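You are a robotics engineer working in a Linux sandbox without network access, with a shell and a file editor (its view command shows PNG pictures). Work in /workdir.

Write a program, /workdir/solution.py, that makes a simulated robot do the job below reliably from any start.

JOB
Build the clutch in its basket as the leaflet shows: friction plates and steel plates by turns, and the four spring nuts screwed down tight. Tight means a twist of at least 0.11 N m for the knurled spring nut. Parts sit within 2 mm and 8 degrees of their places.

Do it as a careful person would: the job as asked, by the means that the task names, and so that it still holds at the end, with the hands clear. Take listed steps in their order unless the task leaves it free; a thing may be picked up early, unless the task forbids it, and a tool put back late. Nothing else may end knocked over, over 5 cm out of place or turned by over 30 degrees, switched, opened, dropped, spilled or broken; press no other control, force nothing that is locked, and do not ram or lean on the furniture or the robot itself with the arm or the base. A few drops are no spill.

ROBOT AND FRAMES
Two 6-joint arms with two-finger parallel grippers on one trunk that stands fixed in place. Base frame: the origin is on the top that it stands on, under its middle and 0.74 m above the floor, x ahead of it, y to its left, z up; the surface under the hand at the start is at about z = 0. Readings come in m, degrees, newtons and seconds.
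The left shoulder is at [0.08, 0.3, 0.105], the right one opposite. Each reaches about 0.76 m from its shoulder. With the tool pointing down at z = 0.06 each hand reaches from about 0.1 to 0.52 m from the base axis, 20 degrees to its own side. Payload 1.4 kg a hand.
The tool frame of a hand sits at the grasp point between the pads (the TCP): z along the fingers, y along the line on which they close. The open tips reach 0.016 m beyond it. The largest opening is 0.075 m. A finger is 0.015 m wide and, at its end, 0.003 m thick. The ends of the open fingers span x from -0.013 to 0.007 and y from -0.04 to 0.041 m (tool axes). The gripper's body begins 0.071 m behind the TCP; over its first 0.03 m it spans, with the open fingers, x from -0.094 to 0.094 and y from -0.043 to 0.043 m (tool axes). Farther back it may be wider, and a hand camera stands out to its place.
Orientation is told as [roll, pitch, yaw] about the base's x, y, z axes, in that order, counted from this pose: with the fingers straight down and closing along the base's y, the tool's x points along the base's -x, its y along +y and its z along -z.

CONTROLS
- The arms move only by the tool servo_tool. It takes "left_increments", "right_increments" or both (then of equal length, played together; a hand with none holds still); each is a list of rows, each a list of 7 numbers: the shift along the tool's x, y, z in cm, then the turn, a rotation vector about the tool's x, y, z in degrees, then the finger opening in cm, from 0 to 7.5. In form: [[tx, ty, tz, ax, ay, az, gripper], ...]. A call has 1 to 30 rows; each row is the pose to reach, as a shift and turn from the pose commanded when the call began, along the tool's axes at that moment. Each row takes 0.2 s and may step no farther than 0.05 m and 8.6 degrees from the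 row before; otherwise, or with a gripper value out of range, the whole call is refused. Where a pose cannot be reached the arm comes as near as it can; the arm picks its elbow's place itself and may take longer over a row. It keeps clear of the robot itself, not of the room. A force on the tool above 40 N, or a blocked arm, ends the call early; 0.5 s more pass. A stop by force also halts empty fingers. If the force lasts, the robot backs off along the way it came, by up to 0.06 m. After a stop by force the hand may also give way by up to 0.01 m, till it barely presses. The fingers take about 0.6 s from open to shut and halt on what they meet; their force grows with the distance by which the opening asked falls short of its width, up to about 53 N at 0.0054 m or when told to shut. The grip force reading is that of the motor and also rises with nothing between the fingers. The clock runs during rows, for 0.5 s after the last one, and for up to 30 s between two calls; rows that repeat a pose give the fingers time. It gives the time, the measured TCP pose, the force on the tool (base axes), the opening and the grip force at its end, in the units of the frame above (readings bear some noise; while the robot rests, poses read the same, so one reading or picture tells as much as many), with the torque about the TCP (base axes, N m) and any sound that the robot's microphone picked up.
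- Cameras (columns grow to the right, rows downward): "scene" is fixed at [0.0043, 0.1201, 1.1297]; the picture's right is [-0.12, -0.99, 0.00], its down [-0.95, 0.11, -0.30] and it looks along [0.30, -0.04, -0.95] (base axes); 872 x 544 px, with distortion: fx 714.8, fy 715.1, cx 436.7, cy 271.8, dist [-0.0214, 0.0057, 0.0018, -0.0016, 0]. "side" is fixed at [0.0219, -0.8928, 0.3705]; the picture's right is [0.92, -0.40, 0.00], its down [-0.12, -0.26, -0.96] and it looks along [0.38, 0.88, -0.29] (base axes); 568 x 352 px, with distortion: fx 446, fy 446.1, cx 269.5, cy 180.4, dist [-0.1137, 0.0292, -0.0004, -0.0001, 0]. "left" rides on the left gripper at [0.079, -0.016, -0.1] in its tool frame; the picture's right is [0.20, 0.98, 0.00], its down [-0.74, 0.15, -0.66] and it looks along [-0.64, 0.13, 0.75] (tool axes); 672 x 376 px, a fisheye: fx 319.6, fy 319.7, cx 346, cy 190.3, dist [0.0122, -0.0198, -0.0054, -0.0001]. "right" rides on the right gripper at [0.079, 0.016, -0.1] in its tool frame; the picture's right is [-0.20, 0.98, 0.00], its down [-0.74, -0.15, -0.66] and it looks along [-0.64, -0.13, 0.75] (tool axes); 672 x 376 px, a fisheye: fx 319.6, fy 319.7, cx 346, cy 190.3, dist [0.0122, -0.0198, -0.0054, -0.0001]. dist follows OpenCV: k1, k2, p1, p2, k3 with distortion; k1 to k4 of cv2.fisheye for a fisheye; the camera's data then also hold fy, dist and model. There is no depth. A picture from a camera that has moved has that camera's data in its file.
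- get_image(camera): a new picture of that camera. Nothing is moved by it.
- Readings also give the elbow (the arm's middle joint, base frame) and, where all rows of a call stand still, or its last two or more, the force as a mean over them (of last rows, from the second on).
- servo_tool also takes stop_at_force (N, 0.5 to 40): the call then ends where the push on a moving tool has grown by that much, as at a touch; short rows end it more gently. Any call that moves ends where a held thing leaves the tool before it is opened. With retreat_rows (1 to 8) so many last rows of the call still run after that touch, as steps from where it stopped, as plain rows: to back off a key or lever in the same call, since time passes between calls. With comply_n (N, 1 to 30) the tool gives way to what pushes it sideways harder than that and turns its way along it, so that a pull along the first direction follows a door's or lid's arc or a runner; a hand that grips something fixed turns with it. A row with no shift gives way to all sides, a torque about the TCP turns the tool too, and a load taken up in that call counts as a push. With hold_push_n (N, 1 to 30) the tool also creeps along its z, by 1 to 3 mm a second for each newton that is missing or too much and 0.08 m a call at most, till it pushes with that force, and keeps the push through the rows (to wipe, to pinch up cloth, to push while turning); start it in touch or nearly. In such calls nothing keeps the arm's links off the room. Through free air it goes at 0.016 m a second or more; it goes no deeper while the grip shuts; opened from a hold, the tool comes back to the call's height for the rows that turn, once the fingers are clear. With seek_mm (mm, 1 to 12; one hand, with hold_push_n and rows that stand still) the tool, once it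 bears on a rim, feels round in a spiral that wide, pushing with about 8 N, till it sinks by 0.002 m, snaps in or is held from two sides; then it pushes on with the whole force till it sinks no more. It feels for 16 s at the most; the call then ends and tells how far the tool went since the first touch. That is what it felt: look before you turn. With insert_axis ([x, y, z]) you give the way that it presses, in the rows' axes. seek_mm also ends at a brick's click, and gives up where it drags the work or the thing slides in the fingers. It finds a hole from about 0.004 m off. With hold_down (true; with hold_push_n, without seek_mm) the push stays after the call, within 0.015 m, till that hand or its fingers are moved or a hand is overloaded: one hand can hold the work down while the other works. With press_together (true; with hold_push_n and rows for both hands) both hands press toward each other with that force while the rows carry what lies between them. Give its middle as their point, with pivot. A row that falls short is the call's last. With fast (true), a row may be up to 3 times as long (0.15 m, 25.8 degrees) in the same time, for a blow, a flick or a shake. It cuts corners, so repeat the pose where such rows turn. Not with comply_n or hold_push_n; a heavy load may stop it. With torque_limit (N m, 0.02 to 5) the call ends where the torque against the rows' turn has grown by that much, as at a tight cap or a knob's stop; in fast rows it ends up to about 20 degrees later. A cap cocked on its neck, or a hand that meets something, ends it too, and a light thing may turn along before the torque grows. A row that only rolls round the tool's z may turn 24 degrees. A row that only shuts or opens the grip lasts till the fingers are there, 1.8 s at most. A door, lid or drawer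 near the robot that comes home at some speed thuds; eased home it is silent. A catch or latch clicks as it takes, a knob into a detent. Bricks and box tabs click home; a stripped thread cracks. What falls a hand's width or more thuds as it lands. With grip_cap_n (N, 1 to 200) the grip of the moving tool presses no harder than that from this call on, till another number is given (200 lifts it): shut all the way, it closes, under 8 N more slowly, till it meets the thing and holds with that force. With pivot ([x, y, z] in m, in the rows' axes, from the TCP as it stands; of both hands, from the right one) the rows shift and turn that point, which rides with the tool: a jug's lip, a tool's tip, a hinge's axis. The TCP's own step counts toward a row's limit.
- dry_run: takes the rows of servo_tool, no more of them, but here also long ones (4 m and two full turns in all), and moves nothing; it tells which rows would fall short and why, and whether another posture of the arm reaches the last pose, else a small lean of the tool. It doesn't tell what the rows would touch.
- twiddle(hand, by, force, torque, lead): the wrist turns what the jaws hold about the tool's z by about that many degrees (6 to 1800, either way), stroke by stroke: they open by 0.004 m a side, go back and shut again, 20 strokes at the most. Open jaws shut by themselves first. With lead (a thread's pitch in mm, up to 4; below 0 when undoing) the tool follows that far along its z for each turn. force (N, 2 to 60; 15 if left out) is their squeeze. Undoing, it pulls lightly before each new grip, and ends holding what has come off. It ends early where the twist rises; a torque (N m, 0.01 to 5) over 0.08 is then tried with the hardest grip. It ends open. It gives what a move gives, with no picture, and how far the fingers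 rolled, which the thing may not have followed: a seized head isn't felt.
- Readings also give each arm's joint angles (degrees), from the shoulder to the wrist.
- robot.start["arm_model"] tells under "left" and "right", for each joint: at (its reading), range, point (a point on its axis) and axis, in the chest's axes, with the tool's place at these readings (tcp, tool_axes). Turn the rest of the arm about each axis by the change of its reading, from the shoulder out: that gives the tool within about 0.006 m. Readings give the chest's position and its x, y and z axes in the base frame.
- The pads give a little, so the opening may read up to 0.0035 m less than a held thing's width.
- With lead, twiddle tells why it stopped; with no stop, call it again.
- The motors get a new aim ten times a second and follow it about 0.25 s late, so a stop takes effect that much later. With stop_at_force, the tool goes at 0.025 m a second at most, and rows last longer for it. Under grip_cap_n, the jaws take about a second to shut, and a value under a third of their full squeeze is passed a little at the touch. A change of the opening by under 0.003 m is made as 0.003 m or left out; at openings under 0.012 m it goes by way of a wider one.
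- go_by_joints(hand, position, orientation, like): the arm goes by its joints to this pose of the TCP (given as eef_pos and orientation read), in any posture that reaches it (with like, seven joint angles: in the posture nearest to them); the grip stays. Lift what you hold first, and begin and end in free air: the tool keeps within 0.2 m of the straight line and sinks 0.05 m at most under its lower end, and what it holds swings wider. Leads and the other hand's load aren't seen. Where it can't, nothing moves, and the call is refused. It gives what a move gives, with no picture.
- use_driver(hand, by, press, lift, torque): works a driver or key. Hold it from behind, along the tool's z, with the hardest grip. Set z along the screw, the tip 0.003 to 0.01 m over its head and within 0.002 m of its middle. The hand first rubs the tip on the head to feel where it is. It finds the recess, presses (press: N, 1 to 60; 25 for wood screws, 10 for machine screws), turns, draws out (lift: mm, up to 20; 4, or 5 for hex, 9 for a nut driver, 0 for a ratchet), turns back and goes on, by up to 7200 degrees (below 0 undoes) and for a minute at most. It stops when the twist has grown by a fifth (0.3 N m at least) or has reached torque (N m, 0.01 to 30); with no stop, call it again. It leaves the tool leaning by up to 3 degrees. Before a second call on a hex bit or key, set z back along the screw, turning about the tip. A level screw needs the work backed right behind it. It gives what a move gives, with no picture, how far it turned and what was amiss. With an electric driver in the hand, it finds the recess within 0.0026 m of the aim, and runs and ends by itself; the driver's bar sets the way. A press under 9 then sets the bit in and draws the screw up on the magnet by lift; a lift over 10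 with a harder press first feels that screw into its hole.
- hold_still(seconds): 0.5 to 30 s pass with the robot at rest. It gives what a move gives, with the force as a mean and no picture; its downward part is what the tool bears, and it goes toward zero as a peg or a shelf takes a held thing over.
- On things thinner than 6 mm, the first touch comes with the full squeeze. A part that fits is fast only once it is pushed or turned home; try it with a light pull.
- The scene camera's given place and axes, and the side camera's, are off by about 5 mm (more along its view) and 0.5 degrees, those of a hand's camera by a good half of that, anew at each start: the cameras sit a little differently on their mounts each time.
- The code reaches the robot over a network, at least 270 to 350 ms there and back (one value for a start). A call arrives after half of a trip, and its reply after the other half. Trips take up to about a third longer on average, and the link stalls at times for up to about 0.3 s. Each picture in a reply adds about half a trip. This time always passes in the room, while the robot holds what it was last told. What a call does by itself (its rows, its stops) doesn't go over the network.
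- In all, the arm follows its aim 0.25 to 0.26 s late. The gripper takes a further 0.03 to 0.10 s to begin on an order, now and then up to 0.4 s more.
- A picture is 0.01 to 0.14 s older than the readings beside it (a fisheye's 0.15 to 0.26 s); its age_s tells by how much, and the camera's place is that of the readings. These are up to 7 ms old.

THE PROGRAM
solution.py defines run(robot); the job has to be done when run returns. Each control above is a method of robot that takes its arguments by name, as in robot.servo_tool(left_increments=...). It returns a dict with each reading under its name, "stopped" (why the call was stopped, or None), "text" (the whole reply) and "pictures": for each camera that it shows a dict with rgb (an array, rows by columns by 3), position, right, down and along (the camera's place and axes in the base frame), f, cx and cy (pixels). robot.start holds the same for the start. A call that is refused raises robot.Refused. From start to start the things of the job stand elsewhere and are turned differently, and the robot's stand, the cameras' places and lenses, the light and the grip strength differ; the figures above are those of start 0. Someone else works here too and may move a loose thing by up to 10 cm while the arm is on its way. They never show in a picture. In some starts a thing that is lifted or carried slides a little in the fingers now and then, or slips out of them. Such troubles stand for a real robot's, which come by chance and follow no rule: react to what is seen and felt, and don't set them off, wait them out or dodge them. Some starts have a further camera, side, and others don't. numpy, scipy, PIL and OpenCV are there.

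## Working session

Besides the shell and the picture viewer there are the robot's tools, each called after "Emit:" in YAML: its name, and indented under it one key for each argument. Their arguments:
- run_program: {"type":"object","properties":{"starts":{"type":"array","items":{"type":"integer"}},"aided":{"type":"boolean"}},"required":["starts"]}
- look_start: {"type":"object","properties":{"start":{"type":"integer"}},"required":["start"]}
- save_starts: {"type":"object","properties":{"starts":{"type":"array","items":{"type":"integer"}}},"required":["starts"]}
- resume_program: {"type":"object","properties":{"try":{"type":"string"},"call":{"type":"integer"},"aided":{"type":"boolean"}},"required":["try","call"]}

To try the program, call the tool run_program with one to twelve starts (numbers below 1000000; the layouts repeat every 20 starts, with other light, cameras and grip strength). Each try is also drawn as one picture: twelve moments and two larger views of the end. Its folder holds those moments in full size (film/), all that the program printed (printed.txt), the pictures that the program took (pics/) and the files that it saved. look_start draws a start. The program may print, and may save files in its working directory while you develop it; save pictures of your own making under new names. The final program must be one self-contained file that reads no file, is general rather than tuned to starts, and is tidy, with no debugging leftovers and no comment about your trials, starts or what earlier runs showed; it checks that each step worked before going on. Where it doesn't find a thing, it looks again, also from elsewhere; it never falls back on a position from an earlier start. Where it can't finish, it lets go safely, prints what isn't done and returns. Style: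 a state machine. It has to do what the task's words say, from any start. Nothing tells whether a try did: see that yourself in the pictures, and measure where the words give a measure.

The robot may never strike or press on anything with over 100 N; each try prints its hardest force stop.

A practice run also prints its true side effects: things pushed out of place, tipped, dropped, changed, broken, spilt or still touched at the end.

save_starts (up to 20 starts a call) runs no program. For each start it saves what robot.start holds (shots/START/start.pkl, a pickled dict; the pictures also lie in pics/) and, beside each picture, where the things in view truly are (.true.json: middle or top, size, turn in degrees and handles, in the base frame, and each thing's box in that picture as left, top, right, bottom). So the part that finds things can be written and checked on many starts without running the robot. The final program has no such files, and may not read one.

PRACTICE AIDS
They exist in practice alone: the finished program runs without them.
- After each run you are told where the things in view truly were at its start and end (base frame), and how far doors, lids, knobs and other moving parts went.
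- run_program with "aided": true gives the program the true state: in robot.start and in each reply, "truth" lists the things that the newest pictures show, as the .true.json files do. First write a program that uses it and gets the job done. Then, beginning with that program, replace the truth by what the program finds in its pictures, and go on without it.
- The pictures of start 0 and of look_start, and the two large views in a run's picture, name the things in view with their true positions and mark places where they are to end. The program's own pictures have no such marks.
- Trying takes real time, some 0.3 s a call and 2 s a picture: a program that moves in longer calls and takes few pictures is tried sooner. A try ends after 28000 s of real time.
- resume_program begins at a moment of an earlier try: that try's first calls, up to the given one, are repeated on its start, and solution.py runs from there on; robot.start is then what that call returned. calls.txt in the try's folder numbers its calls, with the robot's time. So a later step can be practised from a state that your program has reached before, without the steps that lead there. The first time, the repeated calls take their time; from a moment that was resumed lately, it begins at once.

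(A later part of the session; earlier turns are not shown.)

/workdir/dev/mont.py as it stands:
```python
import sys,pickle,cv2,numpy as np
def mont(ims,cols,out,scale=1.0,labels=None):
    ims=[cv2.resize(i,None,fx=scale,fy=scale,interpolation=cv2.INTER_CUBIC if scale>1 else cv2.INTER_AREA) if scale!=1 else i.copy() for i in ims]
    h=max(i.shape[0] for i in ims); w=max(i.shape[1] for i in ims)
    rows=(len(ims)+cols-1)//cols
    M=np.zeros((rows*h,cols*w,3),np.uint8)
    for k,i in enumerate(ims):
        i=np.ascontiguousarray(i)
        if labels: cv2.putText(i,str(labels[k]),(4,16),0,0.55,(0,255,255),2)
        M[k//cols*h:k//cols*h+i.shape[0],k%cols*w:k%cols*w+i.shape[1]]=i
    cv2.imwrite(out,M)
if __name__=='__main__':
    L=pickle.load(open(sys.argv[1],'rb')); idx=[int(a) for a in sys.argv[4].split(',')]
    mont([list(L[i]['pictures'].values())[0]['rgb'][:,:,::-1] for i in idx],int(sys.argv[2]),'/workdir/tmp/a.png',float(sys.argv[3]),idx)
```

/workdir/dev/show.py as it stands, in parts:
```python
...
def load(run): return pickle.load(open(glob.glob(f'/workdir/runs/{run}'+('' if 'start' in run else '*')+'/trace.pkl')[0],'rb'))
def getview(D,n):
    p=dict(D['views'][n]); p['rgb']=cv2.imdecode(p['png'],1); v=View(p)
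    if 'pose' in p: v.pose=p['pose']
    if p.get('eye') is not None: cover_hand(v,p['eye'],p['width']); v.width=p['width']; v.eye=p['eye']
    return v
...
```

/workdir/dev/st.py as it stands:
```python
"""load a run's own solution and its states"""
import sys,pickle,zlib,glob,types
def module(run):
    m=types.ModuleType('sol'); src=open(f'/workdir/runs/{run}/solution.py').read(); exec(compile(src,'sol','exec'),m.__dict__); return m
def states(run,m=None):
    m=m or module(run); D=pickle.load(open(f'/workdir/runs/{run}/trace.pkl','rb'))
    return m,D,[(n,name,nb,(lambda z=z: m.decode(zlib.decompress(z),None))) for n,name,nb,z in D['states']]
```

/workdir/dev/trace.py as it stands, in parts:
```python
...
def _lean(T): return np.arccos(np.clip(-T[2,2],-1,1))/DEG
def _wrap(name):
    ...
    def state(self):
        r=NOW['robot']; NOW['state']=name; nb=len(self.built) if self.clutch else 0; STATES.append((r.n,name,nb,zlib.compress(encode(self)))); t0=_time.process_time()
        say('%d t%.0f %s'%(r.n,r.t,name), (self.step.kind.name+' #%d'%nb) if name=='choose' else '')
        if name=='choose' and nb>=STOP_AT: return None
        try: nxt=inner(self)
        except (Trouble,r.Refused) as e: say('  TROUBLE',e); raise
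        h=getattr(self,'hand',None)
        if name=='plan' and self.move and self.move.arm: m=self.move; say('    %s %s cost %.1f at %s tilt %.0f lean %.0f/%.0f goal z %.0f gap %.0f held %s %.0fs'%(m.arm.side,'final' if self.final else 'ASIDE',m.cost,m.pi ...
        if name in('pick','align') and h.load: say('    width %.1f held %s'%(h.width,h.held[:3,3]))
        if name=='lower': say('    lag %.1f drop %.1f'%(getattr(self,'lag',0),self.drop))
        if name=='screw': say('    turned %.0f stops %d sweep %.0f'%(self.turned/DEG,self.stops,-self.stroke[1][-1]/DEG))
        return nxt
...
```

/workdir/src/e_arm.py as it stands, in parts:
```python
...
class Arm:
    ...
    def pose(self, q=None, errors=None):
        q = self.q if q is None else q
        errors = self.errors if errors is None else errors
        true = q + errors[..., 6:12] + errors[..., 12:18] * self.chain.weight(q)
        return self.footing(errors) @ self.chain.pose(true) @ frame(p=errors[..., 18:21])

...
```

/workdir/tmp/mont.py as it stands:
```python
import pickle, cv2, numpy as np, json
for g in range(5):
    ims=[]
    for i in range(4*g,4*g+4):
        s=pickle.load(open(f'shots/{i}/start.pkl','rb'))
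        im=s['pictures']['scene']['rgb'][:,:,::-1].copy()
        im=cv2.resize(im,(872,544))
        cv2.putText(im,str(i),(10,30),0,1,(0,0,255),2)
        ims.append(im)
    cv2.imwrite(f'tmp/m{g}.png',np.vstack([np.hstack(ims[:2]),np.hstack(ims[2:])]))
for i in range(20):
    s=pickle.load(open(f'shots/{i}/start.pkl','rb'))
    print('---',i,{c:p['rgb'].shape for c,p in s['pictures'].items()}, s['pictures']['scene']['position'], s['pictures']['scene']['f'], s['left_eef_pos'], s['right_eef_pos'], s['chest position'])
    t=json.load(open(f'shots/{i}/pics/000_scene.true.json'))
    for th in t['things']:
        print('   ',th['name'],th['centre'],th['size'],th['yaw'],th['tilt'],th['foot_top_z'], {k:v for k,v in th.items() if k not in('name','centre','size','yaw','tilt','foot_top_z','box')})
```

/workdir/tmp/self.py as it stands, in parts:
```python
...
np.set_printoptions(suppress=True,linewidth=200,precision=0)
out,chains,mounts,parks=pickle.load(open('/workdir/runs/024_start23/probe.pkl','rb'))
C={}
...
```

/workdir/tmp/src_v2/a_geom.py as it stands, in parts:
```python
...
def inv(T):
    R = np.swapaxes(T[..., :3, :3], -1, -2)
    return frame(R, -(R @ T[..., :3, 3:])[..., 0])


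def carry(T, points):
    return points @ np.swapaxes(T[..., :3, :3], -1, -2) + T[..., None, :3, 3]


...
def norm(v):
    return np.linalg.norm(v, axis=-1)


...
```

```bash
cd /workdir && for s in 21 22 24 26 27 28 29 30; do echo "== $s"; awk '/choose pin/{p=1} /choose spring/{p=0} p' runs/023_start$s/trace.txt | cut -c1-150 | head -48; done | head -330
```

```text
== 21
381 t942 choose pin #12
381 t942 inspect 
    v96 pin 0.00 at [ 218.7 -211.4   14. ] tilt 0
    v96 pin 0.55 at [ 213.9 -210.1   31.2] tilt 177
    v96 nut 0.37 at [ 220.  -152.7   -0.4] tilt 0
385 t954 plan 
  TROUBLE no way to grasp the pin
385 t954 recover 
388 t962 survey 
391 t970 choose pin #12
391 t970 inspect 
    v99 pin 0.00 at [ 218.3 -210.8   14. ] tilt 0
    v99 pin 0.76 at [ 213.6 -210.1   20. ] tilt 1
396 t984 plan 
    right final cost 0.3 at [ 213.6 -210.1   22. ] tilt 0 lean 0/0 goal z 93 gap 6 held [-0.  -0.  15.5] 1s
396 t984 pick 
    v101 pin 0.70 n67 d [ 2.5 -2.5 -0. ] [-0.1 -0.2 -0. ]
    arrive 3 [ 0.4  0.2 -0.3]
    width 13.4 held [ 0.1 -0.  15. ]
407 t1007 align 
    v102 pin 0.58 n32 d [ 0.1 -0.3  0.2] [-0.4 -0.5 -0. ]
    v102 pin 0.58 n32 d [ 0.1 -0.3  0.2] [-0.4 -0.5 -0. ]
    v102 basket 0.75 n228 d [-1.2  1.   0.2] [ 0.1 -0.1 -0.1]
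    v103 pin 0.69 n31 d [ 0.2  0.1 -0.1] [ 0.5  0.3 -0. ]
    v103 pin 0.69 n31 d [ 0.2  0.1 -0.1] [ 0.5  0.3 -0. ]
    v103 basket 0.72 n236 d [-1.2  1.   0.3] [ 0.1 -0.1 -0.1]
    v104 pin 0.66 n31 d [ 0.  -0.1 -0.1] [ 0.3 -0.1  0. ]
    v104 pin 0.66 n31 d [ 0.  -0.1 -0.1] [ 0.3 -0.1  0. ]
    v104 basket 0.73 n233 d [-1.   0.9  0.2] [ 0.1 -0.1 -0. ]
    v105 pin 0.64 n31 d [ 0. -0. -0.] [0.2 0.1 0. ]
    v105 pin 0.64 n31 d [ 0. -0. -0.] [0.2 0.1 0. ]
    v105 basket 0.73 n242 d [-0.7  0.5  0.4] [ 0.1 -0.2 -0.1]
    width 13.4 held [-0.3  0.3 15.1]
431 t1056 lower 
    sink True lag 0.3 of 5.0 
    sink True lag 0.2 of 4.0 
    lag 0.2 drop 1.5
433 t1062 release 
435 t1067 check 
    v106 basket 0.77 n253 d [-0.2 -0.2 -0.3] [ 0.  -0.2 -0.1]
    DUE v106 pin 0.59 n59 [ 0.4 -0.2  0.8] [ 0.2  0.8 -0. ] twist 0.6
437 t1070 survey 
== 22
359 t918 choose pin #12
359 t918 inspect 
    v94 pin 0.00 at [460.1 147.1  14. ] tilt 0
    v94 pin 0.86 at [460.  143.1  14.7] tilt 1
363 t930 plan 
    left final cost 0.1 at [460.  143.1  13. ] tilt 0 lean 0/0 goal z 93 gap 6 held [-0.  -0.  15.5] 0s
363 t930 pick 
    v96 pin 0.77 n66 d [ 2.8 -0.3  0.1] [-0.1 -0.1  0. ]
    arrive 1 [ 0.5 -0.5  0.8]
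    width 13.4 held [-0.2 -0.  15.6]
370 t945 align 
    v97 pin 0.66 n32 d [ 0.1 -0.2  0.2] [-0.6 -1.2 -0. ]
    v97 pin 0.66 n32 d [ 0.1 -0.2  0.2] [-0.6 -1.2 -0. ]
    v97 basket 0.76 n225 d [ 0.2 -0.9  0.4] [ 0.1  0.  -0.1]
    v98 pin 0.62 n33 d [-0.2 -0.   0.1] [ 0.1  0.6 -0. ]
    v98 pin 0.52 n36 d [-1.3 -0.3  0.3] [-0.2 14.8  0.2]
    v98 basket 0.82 n240 d [ 0.3 -0.6  0.2] [0.1 0.1 0. ]
    v99 pin 0.55 n32 d [ 0.  -0.   0.1] [-0.3 -0.5  0. ]
    v99 pin 0.47 n23 d [7.4 3.5 0.3] [  0.3 -17.3  -0.1]
    v99 basket 0.81 n232 d [ 0.1 -0.5 -0.1] [ 0.  0. -0.]
    width 13.4 held [-0.1 -0.2 15.1]
386 t975 lower 
    sink True lag -0.9 of 5.0 
    sink True lag 0.2 of 4.0 
    lag 0.2 drop 1.5
388 t981 release 
390 t986 check 
    v100 basket 0.76 n263 d [ 1.4 -0.1  0.2] [0.  0.1 0.2]
    DUE v100 pin 0.62 n49 [ 0.1  0.  -0.4] [-0.6  0.2  0. ] twist -0.0
392 t988 survey 
== 24
416 t1048 choose pin #12
416 t1048 inspect 
    v101 pin 0.00 at [ 519.2 -195.4   14. ] tilt 0
    v101 pin 0.76 at [ 515.4 -196.9   13.5] tilt 1
421 t1064 plan 
    right final cost 0.9 at [ 515.4 -196.9   13. ] tilt 0 lean 20/20 goal z 96 gap 6 held [ 1.9 -0.  15.2] 1s
421 t1064 pick 
    v103 pin 0.74 n76 d [ 0.4 -1.8  0.1] [-0.  -1.4 -0. ]
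    arrive 2 [-0.9  1.   0.6]
    width 13.5 held [ 0.5 -0.  14.5]
430 t1089 align 
    v104 pin 0.64 n38 d [-0.1 -0.   0.3] [-0.1 -1.1  0. ]
    v104 pin 0.64 n38 d [-0.1 -0.   0.3] [-0.1 -1.1  0. ]
    v104 basket 0.73 n157 d [0.4 0.8 0.4] [-0.2  0.2  0.1]
    v105 pin 0.59 n38 d [-0.3 -0.1  0.1] [ 0.1  0.2 -0. ]
    v105 pin 0.59 n38 d [-0.3 -0.1  0.1] [ 0.1  0.2 -0. ]
    v105 basket 0.73 n160 d [0.1 0.5 0.6] [ 0.   0.1 -0.1]
    v106 pin 0.64 n38 d [-0.1 -0.2  0.1] [-0.5  0.   0. ]
    v106 pin 0.64 n38 d [-0.1 -0.2  0.1] [-0.5  0.   0. ]
    v106 basket 0.73 n166 d [ 1.2 -0.6  0.3] [ 0.1  0.1 -0.2]
    v107 pin 0.57 n38 d [-0.1  0.2  0.1] [ 0.7 -0.4  0. ]
    v107 pin 0.57 n38 d [-0.1  0.2  0.1] [ 0.7 -0.4  0. ]
    v107 basket 0.72 n165 d [ 1.4 -0.4  0.3] [ 0.   0.1 -0.3]
    width 13.5 held [ 0.8  0.1 13.8]
447 t1121 lower 
    sink True lag 0.0 of 5.0 
    sink True lag 0.1 of 4.0 
    lag 0.1 drop 4.0
449 t1127 release 
451 t1132 check 
    v108 basket 0.76 n278 d [ 1.6 -0.1  0.3] [-0.   0.  -0.3]
    DUE v108 pin 0.60 n44 [ 0.2  0.1 -0.7] [-0.3  0.5 -0. ] twist 1.4
453 t1136 survey 
== 26
418 t1048 choose pin #12
418 t1048 inspect 
    v101 pin 0.00 at [171.5  90.8  14. ] tilt 0
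    v101 pin 0.73 at [170.5  87.5  12.9] tilt 1
422 t1063 plan 
    left final cost 0.1 at [170.5  87.5  13. ] tilt 0 lean 0/0 goal z 93 gap 6 held [-0.  -0.  15.5] 0s
422 t1063 pick 
    v103 pin 0.74 n67 d [1.3 0.1 0.1] [ 0.7 -0.5 -0. ]
    arrive 1 [ 0.6 -0.6 -0.3]
    width 13.4 held [-0.5 -0.  14.5]
429 t1081 align 
    v104 pin 0.69 n31 d [-0.2 -0.2  0.2] [-0.1 -0.4 -0. ]
    v104 pin 0.69 n31 d [-0.2 -0.2  0.2] [-0.1 -0.4 -0. ]
    v104 basket 0.75 n232 d [ 2.  -0.3  0.1] [-0.2 -0.   0.1]
    v105 pin 0.61 n33 d [0.2 0.2 0.2] [ 0.1  0.7 -0. ]
    v105 pin 0.49 n25 d [5.8 4.6 0.6] [ -0.8 -19.7  -0.1]
    v105 basket 0.74 n256 d [ 0.9 -0.4 -0.4] [-0.2 -0.1 -0.1]
    v106 pin 0.69 n33 d [0.  0.1 0.2] [-0.1 -0.1 -0. ]
    v106 pin 0.49 n36 d [0.8 2.  0. ] [-0.1 16.2 -0.1]
    v106 basket 0.76 n259 d [ 0.8 -0.4  0.1] [-0.2  0.  -0.1]
    width 13.4 held [-0.5 -0.1 14. ]
445 t1110 lower 
    sink True lag -1.5 of 5.0 
    sink True lag -0.2 of 4.0 
    lag -0.2 drop 2.5
447 t1116 release 
449 t1121 check 
    v107 basket 0.69 n249 d [ 1.1 -1.5  0. ] [-0.2 -0.1 -0.1]
    DUE v107 pin 0.64 n48 [ 0.1 -0.  -0.4] [ 0.5  0.3 -0. ] twist 0.9
451 t1123 survey 
== 27
392 t985 choose pin #12
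392 t985 inspect 
    v98 pin 0.00 at [ 223.6 -180.3   14. ] tilt 0
    v98 pin 0.00 at [ 223.6 -180.3   14. ] tilt 0
    v98 pin 0.78 at [ 218.3 -180.7   22.7] tilt 3
398 t1002 plan 
    right final cost 0.2 at [ 218.3 -180.7   22. ] tilt 0 lean 0/0 goal z 93 gap 6 held [-0.  -0.  15.5] 0s
398 t1002 pick 
    v101 pin 0.72 n67 d [ 0.2 -0.1  0. ] [-0.3 -0.8  0. ]
    arrive 1 [-0.6 -0.3 -0.1]
    width 13.5 held [-0.3 -0.  15.1]
405 t1017 align 
    v102 pin 0.58 n32 d [ 0.2 -0.2 -0.2] [ 0.3 -0.3  0. ]
    v102 pin 0.58 n32 d [ 0.2 -0.2 -0.2] [ 0.3 -0.3  0. ]
    v102 basket 0.66 n246 d [ 1.7 -0.6  0.2] [-0.3 -0.1  0.1]
    v103 pin 0.64 n32 d [-0.1 -0.  -0.1] [ 0.2  0.4 -0. ]
    v103 pin 0.55 n36 d [ 0.6 -0.6  0.1] [ 0.3  9.2 -0.1]
    v103 basket 0.66 n250 d [ 1.3 -0.1  0.3] [-0.2 -0.   0. ]
    v104 pin 0.66 n32 d [-0.1  0.  -0.2] [0.  0.4 0. ]
    v104 pin 0.42 n37 d [ 1.3 -1.9  0. ] [-0.  11.4 -0.1]
    v104 basket 0.66 n251 d [0.7 0.2 0.2] [-0.2 -0.1  0.2]
    v105 pin 0.42 n34 d [ 5.4 -3.   0. ] [-0.4 -3.3 -0. ]
    v105 pin 0.53 n39 d [ 1.8 -1.9  0.2] [ 0.6 19.4 -0.3]
    v105 basket 0.65 n246 d [ 1.1 -0.4 -0.1] [-0.  -0.  -0.1]
    v106 pin 0.27 n60 d [ 1.2 -5.1 -0.2] [ 0.4 -2.3 -0. ]
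    v106 pin 0.63 n32 d [-2.5  2.3  0. ] [ -0.4 -20.6   0.4]
    v106 basket 0.65 n196 d [ 0.2 -0.2  0.1] [ 0.1 -0.  -0.2]
    v107 pin 0.69 n32 d [ 0.1 -0.   0. ] [-0.2  1.4  0. ]
    v107 pin 0.52 n37 d [ 1.2 -1.   0.1] [ 0.8 20.3 -0.4]
    v107 basket 0.65 n251 d [ 1.4 -0.1  0.2] [-0.2 -0.1 -0. ]
    width 13.4 held [-0.8  0.  16.3]
441 t1094 lower 
    sink True lag 1.1 of 5.0 WIGGLED
    sink True lag 1.3 of 4.0 
    lag 1.3 drop 0.5
446 t1115 release 
448 t1120 check 
    v108 basket 0.68 n267 d [ 0.2 -0.1 -0.1] [-0.2  0.1  0.1]
    DUE v108 pin 0.45 n44 [ 0.1 -0.2 -0.3] [ 0.9  0.4 -0. ] twist 1.0
450 t1122 survey 
== 28
365 t943 choose pin #12
365 t943 inspect 
    v94 pin 0.00 at [ 509.3 -112.8   14. ] tilt 0
    v94 pin 0.71 at [ 506.9 -111.7   13.6] tilt 1
370 t961 plan 
    right final cost 0.5 at [ 506.9 -111.7   13. ] tilt 0 lean 10/10 goal z 93 gap 6 held [-5.  -0.  15.4] 1s
370 t961 pick 
    v96 pin 0.80 n62 d [1.8 1.6 0.1] [-0.3  0.   0. ]
    arrive 4 [-0.5 -0.  -0.5]
    width 13.6 held [-5.1 -0.  14.9]
384 t992 align 
    v97 pin 0.43 n31 d [ 6.4 -3.1 -0.1] [-0.6 -2.4  0. ]
    v97 pin 0.49 n29 d [ 2.3 -2.  -1.3] [ 0.4 17.6 -0.2]
    v97 basket 0.74 n270 d [ 2.1 -0.6  1.2] [-0.3  0.  -0. ]
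    v98 pin 0.41 n41 d [ 1.4 -2.1 -0.2] [0.3 0.5 0. ]
    v98 pin 0.37 n45 d [-2.1 -2.  -1.1] [ 0.  21.4 -0.3]
    v98 basket 0.77 n250 d [ 1.2 -0.1  1. ] [-0.3  0.1  0.1]
    v99 pin 0.29 n60 d [ 2.3 -3.3 -0.2] [ 0.5  0.6 -0. ]
    v99 pin 0.28 n55 d [ 1.  -3.2 -0.3] [ 0.3  8.7 -0.2]
    v99 basket 0.75 n234 d [ 1.6 -0.8  0.8] [-0.2  0.1  0.1]
    v100 pin 0.39 n47 d [4.4 3.3 0. ] [ 0.4 -3.4  0. ]
    v100 pin 0.39 n47 d [4.4 3.3 0. ] [ 0.4 -3.4  0. ]
    v100 basket 0.76 n215 d [ 0.7 -0.3  0.8] [-0.1  0.1  0.2]
    v101 pin 0.39 n60 d [ 2.9 -1.5  0.1] [ 0.5  0.6 -0. ]
    v101 pin 0.48 n59 d [ 2.4 -1.5  0.6] [ 0.1  5.5 -0.2]
    v101 basket 0.74 n201 d [ 1.2 -0.7  0.8] [-0.2  0.2 -0.1]
    v102 pin 0.34 n69 d [ 2.9 -4.6  0. ] [-0.1 -0.7 -0. ]
    v102 pin 0.38 n35 d [-7.9  2.3 -2.1] [  0.6 -20.    0.8]
    v102 basket 0.79 n183 d [ 1.5 -1.   0.6] [-0.1  0.2  0. ]
  TROUBLE the pin could not be lined up
429 t1126 recover 
430 t1129 align 
    v103 pin 0.36 n55 d [-2.7  4.8  0.2] [ 0.   1.4 -0. ]
    v103 pin 0.36 n55 d [-2.7  4.8  0.2] [ 0.   1.4 -0. ]
    v103 basket 0.79 n186 d [ 0.4 -0.4  0.8] [-0.2  0.2  0.2]
    v104 pin 0.35 n56 d [ 4.7  1.3 -0.3] [ 0.3  0.6 -0. ]
    v104 pin 0.44 n41 d [-1.2  3.7 -1.9] [ -0.1 -19.5   0.7]
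    v104 basket 0.77 n182 d [ 0.6 -0.2  0.8] [-0.2  0.1  0.1]
    v105 pin 0.35 n59 d [ 5.8 -6.7 -0. ] [-0.8 -0.9 -0. ]
    v105 pin 0.47 n38 d [ 5.7 -5.  -1.5] [  0.2 -11.1   0.3]
    v105 basket 0.74 n241 d [ 1.3 -0.9  1. ] [-0.3  0.1  0. ]
    v106 pin 0.36 n41 d [ 5.  -4.6 -0. ] [0.3 2.9 0. ]
    v106 pin 0.37 n41 d [-0.2 -4.  -3.7] [ -0.  -13.8   0.5]
    v106 basket 0.78 n259 d [ 0.6 -0.6  0.8] [-0.3 -0.1  0.1]
    v107 pin 0.36 n41 d [ 3.3 -3.  -0.2] [-0.2  0.3 -0. ]
    v107 pin 0.39 n41 d [ 0.1 -2.6 -5.1] [ -0.4 -13.7   0.6]
    v107 basket 0.73 n223 d [ 0.9 -0.3  0.9] [-0.3 -0.1  0.1]
    v108 pin 0.41 n41 d [ 4.1  0.4 -0.1] [ 0.5 -0.9 -0. ]
== 29
404 t1052 choose pin #12
404 t1052 inspect 
    v101 pin 0.00 at [486.5 -21.3  14. ] tilt 0
    v101 pin 0.60 at [483.3 -18.3  12.8] tilt 1
410 t1072 plan 
    right final cost 0.6 at [483.3 -18.3  13. ] tilt 0 lean 10/10 goal z 96 gap 6 held [-1.  -0.  15.4] 1s
410 t1072 pick 
    v103 pin 0.65 n61 d [ 1.9 -0.3 -0. ] [ 0.   0.3 -0. ]
    arrive 3 [1.  0.2 1.3]
    width 13.4 held [-2.4 -0.  16.4]
421 t1096 align 
    v104 pin 0.33 n24 d [ 1.6 -3.  -0.1] [ 0.1  1.4 -0. ]
    v104 pin 0.39 n17 d [ 1.2 -1.9  1. ] [  0.1 -19.9   0.1]
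    v104 basket 0.66 n262 d [-1.2  1.8  0.6] [0.3 0.3 0.1]
    v105 pin 0.53 n19 d [-1.2  5.7  0. ] [ 0.  -0.3  0. ]
    v105 pin 0.53 n19 d [-1.2  5.7  0. ] [ 0.  -0.3  0. ]
    v105 basket 0.64 n250 d [-1.9 -0.3  0.1] [0.4 0.7 0.2]
    v106 pin 0.37 n34 d [ 0.4  6.3 -0.1] [-0.1  0.3  0. ]
    v106 pin 0.37 n34 d [ 0.4  6.3 -0.1] [-0.1  0.3  0. ]
    v106 basket 0.67 n267 d [-1.1 -0.4  0.3] [0.3 0.6 0.1]
    v107 pin 0.37 n36 d [-0.2  3.4  0.1] [ 0.2  2.2 -0. ]
    v107 pin 0.41 n37 d [-0.3  3.5  0.8] [ 0.1  3.8 -0. ]
    v107 basket 0.66 n266 d [-2.4  0.1  0.3] [0.4 0.4 0.2]
    v108 pin 0.42 n36 d [1.7 4.2 0.1] [-0.4 -0.4 -0. ]
    v108 pin 0.42 n36 d [1.7 4.2 0.1] [-0.4 -0.4 -0. ]
    v108 basket 0.67 n271 d [-2.2  0.5  0.2] [0.3 0.5 0.2]
    v109 pin 0.41 n34 d [ 2.8  1.8 -0.2] [-0.3  0.4 -0. ]
    v109 pin 0.41 n37 d [ 0.1  0.7 -1.3] [-0.2 -2.7 -0. ]
    v109 basket 0.66 n282 d [-1.4  0.2  0.7] [0.3 0.2 0.1]
  TROUBLE the pin could not be lined up
461 t1184 recover 
462 t1187 align 
    v110 pin 0.51 n35 d [-0.4  2.1  0.2] [ 0.4  1.1 -0. ]
    v110 pin 0.57 n38 d [-0.5  2.1  1.8] [0.2 2.3 0. ]
    v110 basket 0.69 n283 d [-0.8  0.   0.1] [0.3 0.2 0. ]
    v111 pin 0.28 n28 d [-1.7  4.9 -0.1] [-0.  -0.6  0. ]
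    v111 pin 0.40 n36 d [-2.9  2.7 -1.5] [-0.  -4.2 -0. ]
    v111 basket 0.65 n264 d [-2.4  0.8  0.4] [0.4 0.2 0.2]
    v112 pin 0.39 n35 d [ 0.  -0.1 -0.1] [-0.1  0.2  0. ]
    v112 pin 0.53 n59 d [ 1.2 -3.5 -6.8] [ -0.9 -16.   -0.3]
    v112 basket 0.65 n284 d [-1.8  0.4  0.7] [0.2 0.  0.1]
    v113 pin 0.37 n38 d [ 4.3 -4.9 -0.1] [ 0.3 -0.  -0. ]
    v113 pin 0.52 n54 d [ 4.4 -4.9 -1.8] [ 0.6 -2.6 -0.1]
    v113 basket 0.66 n235 d [-2.1 -0.8  0.6] [ 0.4  0.2 -0. ]
    v114 pin 0.45 n31 d [ 3.4 -4.7 -0.1] [0.1 0.9 0. ]
    v114 pin 0.55 n29 d [ 3.9 -4.6  2.6] [-0.5  9.1  0.1]
    v114 basket 0.64 n230 d [-2.9 -0.3  0.7] [0.4 0.1 0.2]
    v115 pin 0.40 n28 d [-0.5  0.4 -0.1] [-0.1  2.2 -0. ]
== 30
417 t1047 choose pin #12
417 t1047 inspect 
    v103 pin 0.00 at [ 444.7 -265.    14. ] tilt 0
    v103 pin 0.00 at [ 444.7 -265.    14. ] tilt 0
    v103 pin 0.00 at [ 444.7 -265.    14. ] tilt 0
    v103 pin 0.81 at [ 440.7 -257.6   22.5] tilt 3
425 t1072 plan 
    right final cost 0.5 at [ 440.7 -257.6   22. ] tilt 0 lean 10/10 goal z 93 gap 6 held [-5.  -0.  15.4] 1s
425 t1072 pick 
    v107 pin 0.73 n65 d [-1.4 -0.6  0.1] [-0.3  0.   0. ]
    arrive 2 [ 0.1 -0.5  0.6]
    width 13.6 held [-5.2 -0.  15.9]
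434 t1093 align 
    v108 pin 0.63 n24 d [-0.4  0.2  0. ] [-0.1 -0.6 -0. ]
    v108 pin 0.61 n24 d [-0.3  0.1  0.4] [-0.  -0.9  0. ]
    v108 basket 0.67 n285 d [ 0.6 -0.4  1. ] [-0.2 -0.3  0.2]
    v109 pin 0.47 n37 d [ 6.6 -4.1  0.1] [0.3 0.9 0. ]
    v109 pin 0.45 n15 d [ 5.  -1.6  1.7] [ -0.1 -19.8  -0. ]
    v109 basket 0.64 n275 d [ 1.1 -0.2  1.1] [-0.2 -0.3  0.1]
    v110 pin 0.45 n60 d [ 6.6 -5.3 -0. ] [ 0.4  3.4 -0. ]
    v110 pin 0.33 n35 d [ 4.4 -4.5 -0.4] [  0.  -15.1   0.1]
    v110 basket 0.68 n255 d [ 0.8 -0.8  0.5] [-0.3 -0.3  0.1]
    v111 pin 0.33 n58 d [ 5.2 -3.1  0.1] [ 0.4 -0.8 -0. ]
    v111 pin 0.40 n37 d [ 4.3 -1.3 -2.3] [ -0.4 -18.2   0.1]
    v111 basket 0.65 n199 d [ 1.3 -0.9  0.9] [-0.3 -0.3  0. ]
    v112 pin 0.30 n38 d [ 2.2 -0.2 -0.1] [-0.2  1.3 -0. ]
    v112 pin 0.41 n38 d [ 1.3  0.1 -1.5] [-0.5 -2.6  0. ]
    v112 basket 0.64 n266 d [1.2 0.1 0.5] [-0.1 -0.3 -0.1]
    width 13.6 held [13.1  8.3 23.1]
459 t1148 lower 
    sink True lag 4.6 of 5.0 
    sink False lag 5.8 of 4.0 WIGGLED
    lag 5.8 drop 4.5
464 t1170 release 
466 t1175 check 
    v113 basket 0.64 n262 d [ 2.6 -0.9  1.1] [ 0.2 -0.4 -0.2]
    DUE v113 pin 0.40 n42 [ 0.1 -0.   0.3] [ 0.3  0.2 -0. ] twist -0.0
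468 t1177 survey 
```

```bash
cd /workdir && python3 dev/show.py 023_start21:101,102,105,106+023_start28:96,97+023_start29:103,104+023_start30:108,109,113+023_start27:105 4 2.5 tight raw
```

```text
(no output)
```

View /workdir/tmp/a.png

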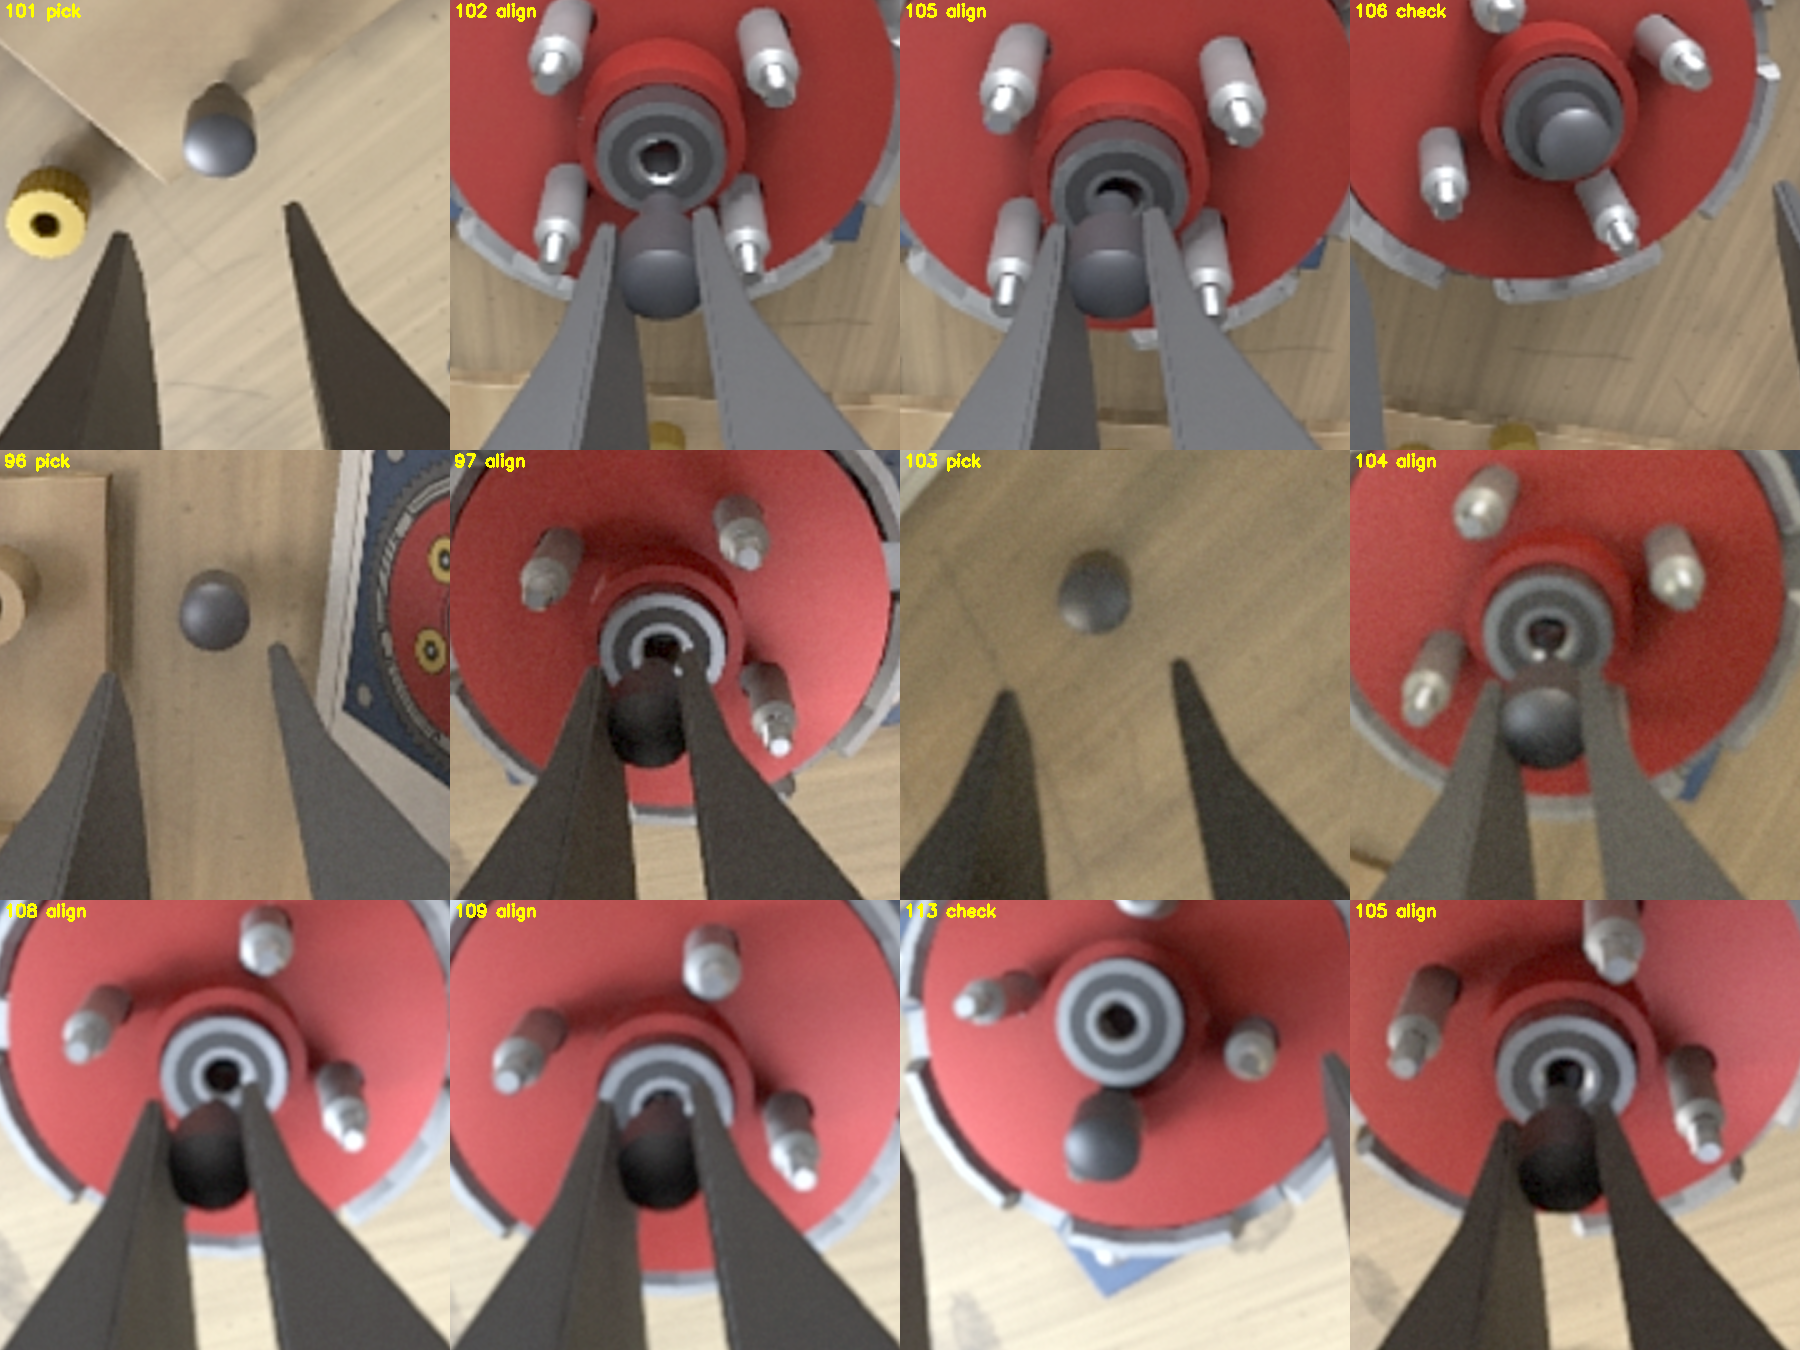

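```bash
cd /workdir && cat tmp/e.py | head -40; cat runs/024_start23/printed.txt | cut -c1-420 | head -12; grep -n "reach" runs/023_start23/calls.txt | head -3 | cut -c1-300; grep -n "TROUBLE" runs/023_start*/trace.txt | cut -d: -f1,3- | sed 's/runs.023_start//; s/.trace.txt//' | sort | uniq -c | cut -c1-170
```

```text
def experiment(job):
    r=job.robot.r; rng=np.random.default_rng(0); out=[]
    for h in job.hands:
        h.rejoin(); h.straight(shifted(h.pose(),50*Z),rest=0)
    for h in job.hands: h.park()
    for h,N in zip(job.hands,(700,250)):
        spot=np.array([300,h.sign*130,200.]); h.travel(h.eased(frame(h.facing(spot,10),spot))); h.rejoin()
        q0=h.chain.joints(h.command); n=0
        while n<N:
            p=np.array([rng.uniform(60,240),h.sign*rng.uniform(-300,330),rng.uniform(10,150)])
            a=rng.uniform(0,2*np.pi); T=frame(rotation(np.array([np.cos(a),np.sin(a),0])*rng.uniform(0,50)*DEG)@about(Z,rng.uniform(0,2*np.pi))@DOWN,p)
            q=h.chain.joints(T)
            if h.chain.margin(q)<3*DEG or q[2]<28*DEG or norm(h.chain.pose(q)[:3,3]-p)>1: continue
            Q=q0+(q-q0)*(1-np.linspace(1,0,31)[1:,None]**1.7); P=h.chain.pose(Q); st=to_twist(inv(h.command)@P)
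            rows=np.c_[st[:,:3]/10,st[:,3:]/DEG,np.full(30,rng.choice([3.,7.5]))]
            try: a=r.dry_run(**{h.side+'_increments':rows.tolist()})['text']
            except r.Refused as e: a='REFUSED '+str(e)
            out.append((h.side,Q,rows[0,6],a)); n+=1
        h.park()
    pickle.dump((out,[h.chain.__dict__ for h in job.hands],[h.mount for h in job.hands],[h.q for h in job.hands]),open('probe.pkl','wb'))
t 364 cpu 4
      1 21:  TROUBLE no way to grasp the pin
      1 22:  TROUBLE the fingers missed the hub
     11 23:  TROUBLE the left arm stopped short: out of its reach
      1 23:  TROUBLE the right arm stopped short: out of its reach
      2 24:  TROUBLE no spacer is to be seen
      1 24:  TROUBLE the right arm stopped short: stopped in row 9 (right hand): the held thing left the tool; the commanded pose is now the measured one
      1 24:  TROUBLE the spring is not where it was
      1 25:  TROUBLE the steel plate does not sit in its place
      1 26:  TROUBLE the left arm stopped short: out of its reach
      1 26:  TROUBLE the spring is not where it was
      5 28:  TROUBLE the pin could not be lined up
      2 28:  TROUBLE the pin does not go in
      1 29:  TROUBLE the left arm stopped short: stopped in row 7 (left hand): the held thing left the tool; the commanded pose is now the measured one
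      3 29:  TROUBLE the pin could not be lined up
      1 29:  TROUBLE the right arm stopped short: out of its reach
      9 30:  TROUBLE the left hand cannot look at [162. 252.  14.]
      1 30:  TROUBLE the pressure plate could not be lined up
      1 32:  TROUBLE the steel plate does not sit in its place
      5 33:  TROUBLE the pin is not where it was
      4 33:  TROUBLE the right arm stopped short: out of its reach
      1 33:  TROUBLE the right arm stopped short: stopped in row 7 (right hand): the force on the tool passed its limit at 40 N (the readings are from after the stop); th
```

```bash
cd /workdir && cat > tmp/p.py <<'E'
import sys; sys.path[:0]=['/workdir/dev']
from show import *
ims=[];lab=[]
for run,which in (('023_start33',-1),('023_start24',1)):
    D=load(run); idx=[i for i,v in enumerate(D['views']) if v.get('model')!='fisheye']
    v=getview(D,idx[which]); ims.append(v.rgb[:,:,::-1].copy()); lab.append(run)
mont(ims,2,'/workdir/tmp/a.png',labels=lab)
E
python3 tmp/p.py; cat dev/ds.py dev/tsmall.py | head -70
```

```text
import sys,pickle,glob,time; sys.path[:0]=['/workdir/src','/workdir/dev']
from e_arm import *
from mont import mont
np.set_printoptions(suppress=True,linewidth=200,precision=2)
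class FakeRobot: pass
def dataset(s):
    d=pickle.load(open((glob.glob(f'/workdir/runs/00[89]_start{s}/log.pkl'))[0],'rb'))
    rob=FakeRobot(); rob.start=dict(d['start']); rob.start['pictures']={}
    import json
    for side in('left','right'): rob.start['pictures'][side]=json.load(open(glob.glob(f'/workdir/runs/00[89]_start{s}/pics/000_{side}.json')[0]))
    for e in d['log']: e['pic']['rgb']=cv2.imdecode(e['pic']['rgb'],1)
    return rob,d['log'],d['truth']
STARTS=[0,1,2,3,4,7,10,12,13,14,17]
def draw(v,items,scale=3,crop=True,gamma=.7,pad=30,others=()):
    im=cv2.resize((255*(v.rgb[:,:,::-1]/255.)**gamma).astype(np.uint8),None,fx=scale,fy=scale,interpolation=cv2.INTER_CUBIC); U=[]
    for sh,T in items:
        uv=v.pixels(carry(T,v.outline(sh,T,others)[0])); U.append(uv)
        for p in (uv+.5)*scale-.5: cv2.circle(im,(int(round(p[0])),int(round(p[1]))),1,(0,0,255),-1)
    if crop and sum(map(len,U)):
        U=np.vstack(U)*scale; a=np.maximum(U.min(0)-pad,0).astype(int); b=(U.max(0)+pad).astype(int); im=im[a[1]:b[1],a[0]:b[0]]
    return im
def patch(v,c,half=32,scale=4,gamma=.75):
    im=cv2.getRectSubPix(np.ascontiguousarray(v.rgb[:,:,::-1]),(2*half,2*half),(float(round(c[0]))-.5,float(round(c[1]))-.5))
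    return cv2.resize((255*(im/255.)**gamma).astype(np.uint8),None,fx=scale,fy=scale,interpolation=cv2.INTER_CUBIC)
def views(st):
    from f_calib import take_view
    CAL=pickle.load(open('/workdir/dev/cal.pkl','rb'))[st]
    rob,L,truth=dataset(st); A={s:Arm(rob,s) for s in('left','right')}; V=[]
    for s in A: A[s].errors=CAL[0][s]
    for e in L[1:]:
        a=A[e['side']]; a.q=e['q']; a.width=e['width']; v=take_view(a,e['pic']); v.tag=e['tag']; V.append(v)
    for t in truth: t['at']=carry(inv(CAL[1]),np.array([t['centre']])*1000)[0]
    return V,truth,L
from ds import *
from i_close import *
NAMES={'clutch basket':BASKET,'clutch hub':HUB,'friction plate':FRICTION,'steel plate':STEEL,'red pressure plate':PRESSURE,'hub spacer':SPACER,'lifter bearing':BEARING,'lifter pin':PIN,'clutch spring':SPRING}
if __name__=='__main__':
  ims=[]; lab=[]
  for st in STARTS:
    V,truth,L=views(st); things=[]; out=[]; t0=time.time()
    for t in truth:
        k=NAMES[t['name']]
        if k.period: things.append(Thing(k,level(*t['at'][:2],0 if k in(BASKET,HUB) else 15 if k is PRESSURE else 17,t['yaw']*DEG)))
    for t in truth:
        k=NAMES[t['name']]
        if k.period: continue
        W=[v for v in V if v.tag==t['name'] and norm(v.pixels(t['at'])-v.centre)<110 and norm(v.pose[:3,3]-t['at'])<250]
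        W=sorted(W,key=lambda v:norm(v.pixels(t['at'])-v.centre-[0,-65]))[:2]
        if len(W)<2: continue
        f=measure_small(k,np.r_[t['at'][:2]+[2,-2],14],W,things); d=f.pose[:3,3]-t['at']; tl=tilt_of(f.pose)/DEG
        if k is not PIN: tl=min(tl,180-tl)
        tt=min(t['tilt'],180-t['tilt']) if k is not PIN else t['tilt']; bad=abs(tl-tt)>9 or norm(d)>4 or f.score<.3
        out.append('%s%s %.2f %.1f/%.0f %.0f/%.0f'%('!' if bad else '',k.name[:3],f.score,norm(d[:2]),d[2],tl,tt))
        if bad:
            for v in W: ims.append(cv2.resize(draw(v,[(k.shape,f.pose)],3,pad=50),(180,180))); lab.append('%d %s'%(st,k.name[:3]))
    print(st,'%.0fs'%(time.time()-t0),' | '.join(out))
  mont(ims,10,'/workdir/tmp/a.png',labels=lab)
```

View /workdir/tmp/a.png

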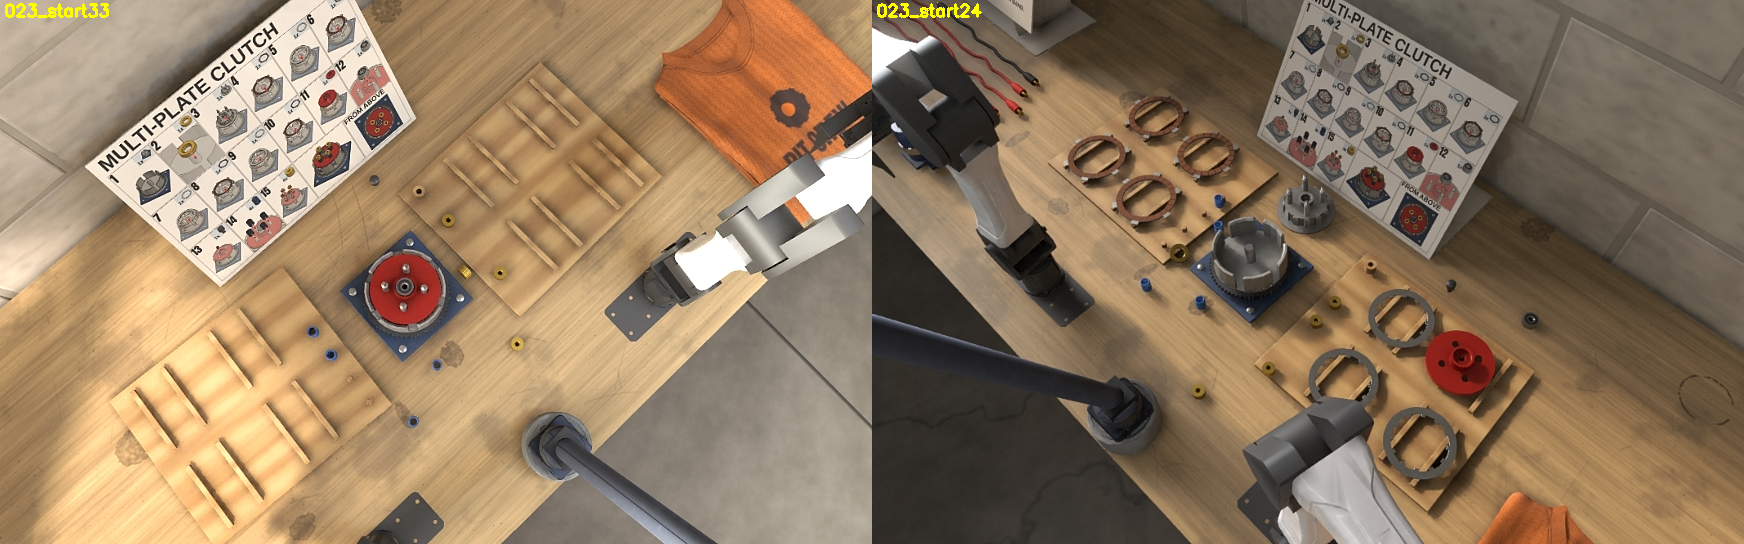

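```bash
cd /workdir && cat > tmp/t.py <<'E'
import sys,glob,json,pickle,re; sys.path[:0]=['/workdir/dev']
import numpy as np; np.set_printoptions(suppress=True,precision=1,linewidth=200)
out=pickle.load(open('runs/024_start23/probe.pkl','rb'))[0]
T={re.sub(r'\d+','N',re.sub(r'(\d+, )+','',o[3]))[:330] for o in out}
for t in sorted(T,key=len)[::max(1,len(T)//4)]: print(t)
print([o[3][:170] for o in out if o[3].count(',')>8][:1])
D=[]
for s in range(20):
    things={}
    for f in glob.glob(f'shots/{s}/pics/*.true.json'):
        j=json.load(open(f)); j=j if isinstance(j,list) else j.get('things',j)
        for t in j: things[(t['name'],tuple(np.round(t.get('centre',t.get('middle',[0,0,0])),3)))]=t
    b=[np.array(k[1]) for k in things if 'basket' in k[0]][0]
    d=[(round(np.linalg.norm((np.array(k[1])-b)[:2])*1000),k[0][-6:]) for k in things if any(w in k[0] for w in('pin','spring','nut','bearing','spacer'))]
    D.append((max(d),(b[:2]*1000).round()))
print([d[0][0] for d in D]); print(np.array([d[1] for d in D]).T)
from st import *
for run in sorted(glob.glob('runs/023_*')):
    m,D,S=states(run[5:])
    for (n,name,nb,get),(n2,name2,_,get2) in zip(S,S[1:]):
        if name=='align' and name2=='lower':
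            a,b=get(),get2(); A,B=a.hand.held,b.hand.held; R=m.Rot.from_matrix(B[:3,:3]@A[:3,:3].T).as_rotvec(degrees=True)
            p=np.array([0,0,11.]); d=m.carry(B@m.inv(A),p[None])[0]-p
            if np.linalg.norm(d)>2.4 or np.linalg.norm(R)>5: print(run[-2:],nb,a.part.kind.name[:6],d,R,'lean %.0f'%m._lean(a.hand.pose()))
E
python3 tmp/t.py; grep -B12 "held thing left" runs/023_start29/trace.txt | cut -c1-150 | head -14
```

```text
every row is in reach
right hand would fall short: row N (row N: the arm would meet the other arm; short by N.N m and N.N degrees; no clear posture reaches the last pose from here; it does with the tool turned by [N.N.N.N] degrees about the base axes)
right hand would fall short: row N (row N: the arm would meet the robot's body; short by N.N m and N.N degrees; no clear posture reaches the last pose from here; it does with the tool turned by [N.N.N.N] degrees about the base axes)
left hand would fall short: row N (row N: the arm would meet the robot's body; short by N.N m and N.N degrees; no clear posture reaches the last pose from here; it does with the tool turned by [-N.N.-N.N] degrees about the base axes)
["left hand would fall short: row 20, 21, 22, 23, 24, 25, 26, 27, 28, 29, 30 (row 20: the arm would meet the robot's body; short by 0.004 m and 3.0 degrees; another posture"]
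[379, 215, 444, 413, 466, 341, 224, 275, 366, 438, 416, 499, 289, 204, 211, 466, 456, 420, 414, 426]
[[310. 305. 265. 324. 313. 310. 310. 296. 308. 291. 278. 257. 310. 324. 265. 286. 265. 310. 309. 260.]
 [ 60. -37.  72. -36.  58.  60. 110.   1.  69.  58.  67.   2.  10.  12.  13.  57.  75.  60.  53.  60.]]
21 9 fricti [-0.2 -0.2  2.2] [0.8 4.8 1.4] lean 0
21 13 spring [-2.2  0.4  1.5] [ 0.5  5.8 -0.1] lean 9
21 14 spring [-2.1 -0.1  0.5] [-0.2  8.5 -0. ] lean 9
22 1 spacer [ 2.5  0.1 -0.1] [0.7 2.7 0.2] lean 19
22 11 bearin [ 2.7  0.2 -0.3] [-0.6  1.  -0.1] lean 9
22 16 spring [ 2.9  0.1 -0.4] [-0.  -5.2 -0. ] lean 0
23 1 spacer [1.8 0.1 3.1] [ 0.8 -2.   0.7] lean 40
23 1 spacer [-0.5 -0.1 -0.7] [0.4 7.8 0.4] lean 43
23 3 fricti [-0.7  3.7  0.4] [-0.6  0.6  3.2] lean 1
23 5 fricti [-2.   1.3  0.7] [0.1 0.  0.4] lean 10
23 7 fricti [-2.   0.3  1.7] [-0.4 -0.1 -0.8] lean 10
24 3 fricti [ 0.6  0.6 -0.6] [-0.6  0.2  5.2] lean 0
24 11 bearin [ 3.3  0.2 -1.2] [0.  1.5 0. ] lean 8
26 2 hub [-0.6  2.4  0.5] [ 0.   0.4 -0.2] lean 1
26 9 fricti [ 0.7  3.  -0.4] [-0.2  0.3  4.6] lean 1
26 11 bearin [ 2.7 -0.  -3.1] [0.5 2.2 0. ] lean 1
27 15 spring [-0.1 -0.2  0. ] [-0.6  5.6 -0. ] lean 2
28 8 steel  [0.4 0.3 2.4] [-1.4  0.5  0. ] lean 0
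28 10 pressu [-0.7 -0.4  3.9] [-1.3 -1.8 -3.1] lean 8
28 12 pin [0.4 0.7 2.3] [ 0.5 17.7  0.9] lean 65
28 16 spring [-0.2  0.1 -0.3] [ 0.8 -9.9 -0.1] lean 11
29 12 pin [ 3.1 -0.1  1. ] [ 0.2  1.9 -0.4] lean 30
29 13 spring [-0.3  0.3  0.7] [ 0.6  7.4 -0. ] lean 0
29 16 spring [ 0.4  0.  -0.7] [-0.4  5.4  0. ] lean 2
30 12 pin [19.5  8.3  8.9] [  0.2 -17.2   0.1] lean 7
32 2 hub [ 2.2 -0.8 -0.2] [-0.1 -0.2  0.1] lean 9
    v48 basket 0.57 n368 d [-1.1 -0.9  0.3] [-0.1 -0.3  0.2]
    v48 steel pl 0.56 n108 d [ 0.5 -1.  -7.5] [  7.1 -12.3   0.4]
    DUE v48 steel plate 0.56 n108 [-1.  -0.5  0.5] [ 0.1 -0.1  0.4] twist -0.1
182 t479 survey 
185 t490 choose friction plate #5
185 t490 inspect 
    v50 friction 0.62 n213 d [-1.9 -3.  -3.4] [-0.2  0.3  9.8]
187 t496 plan 
    left final cost 1.1 at [274.5 290.4  17.6] tilt 0 lean 0/0 goal z 73 gap 6 held [ 0.  51.  13.5] 2s
187 t496 pick 
    v51 friction 0.71 n200 d [ 0.9  3.  -0.8] [0.3 0.3 0.1]
    arrive 1 [ 0.1 -0.  -0.5]
    [194 servo_tool] stopped in row 7 (left hand): the held thing left the tool; the commanded pose is now the measured one | None
  TROUBLE the left arm stopped short: stopped in row 7 (left hand): the held thing left the tool; the commanded pose is now the measured one
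```

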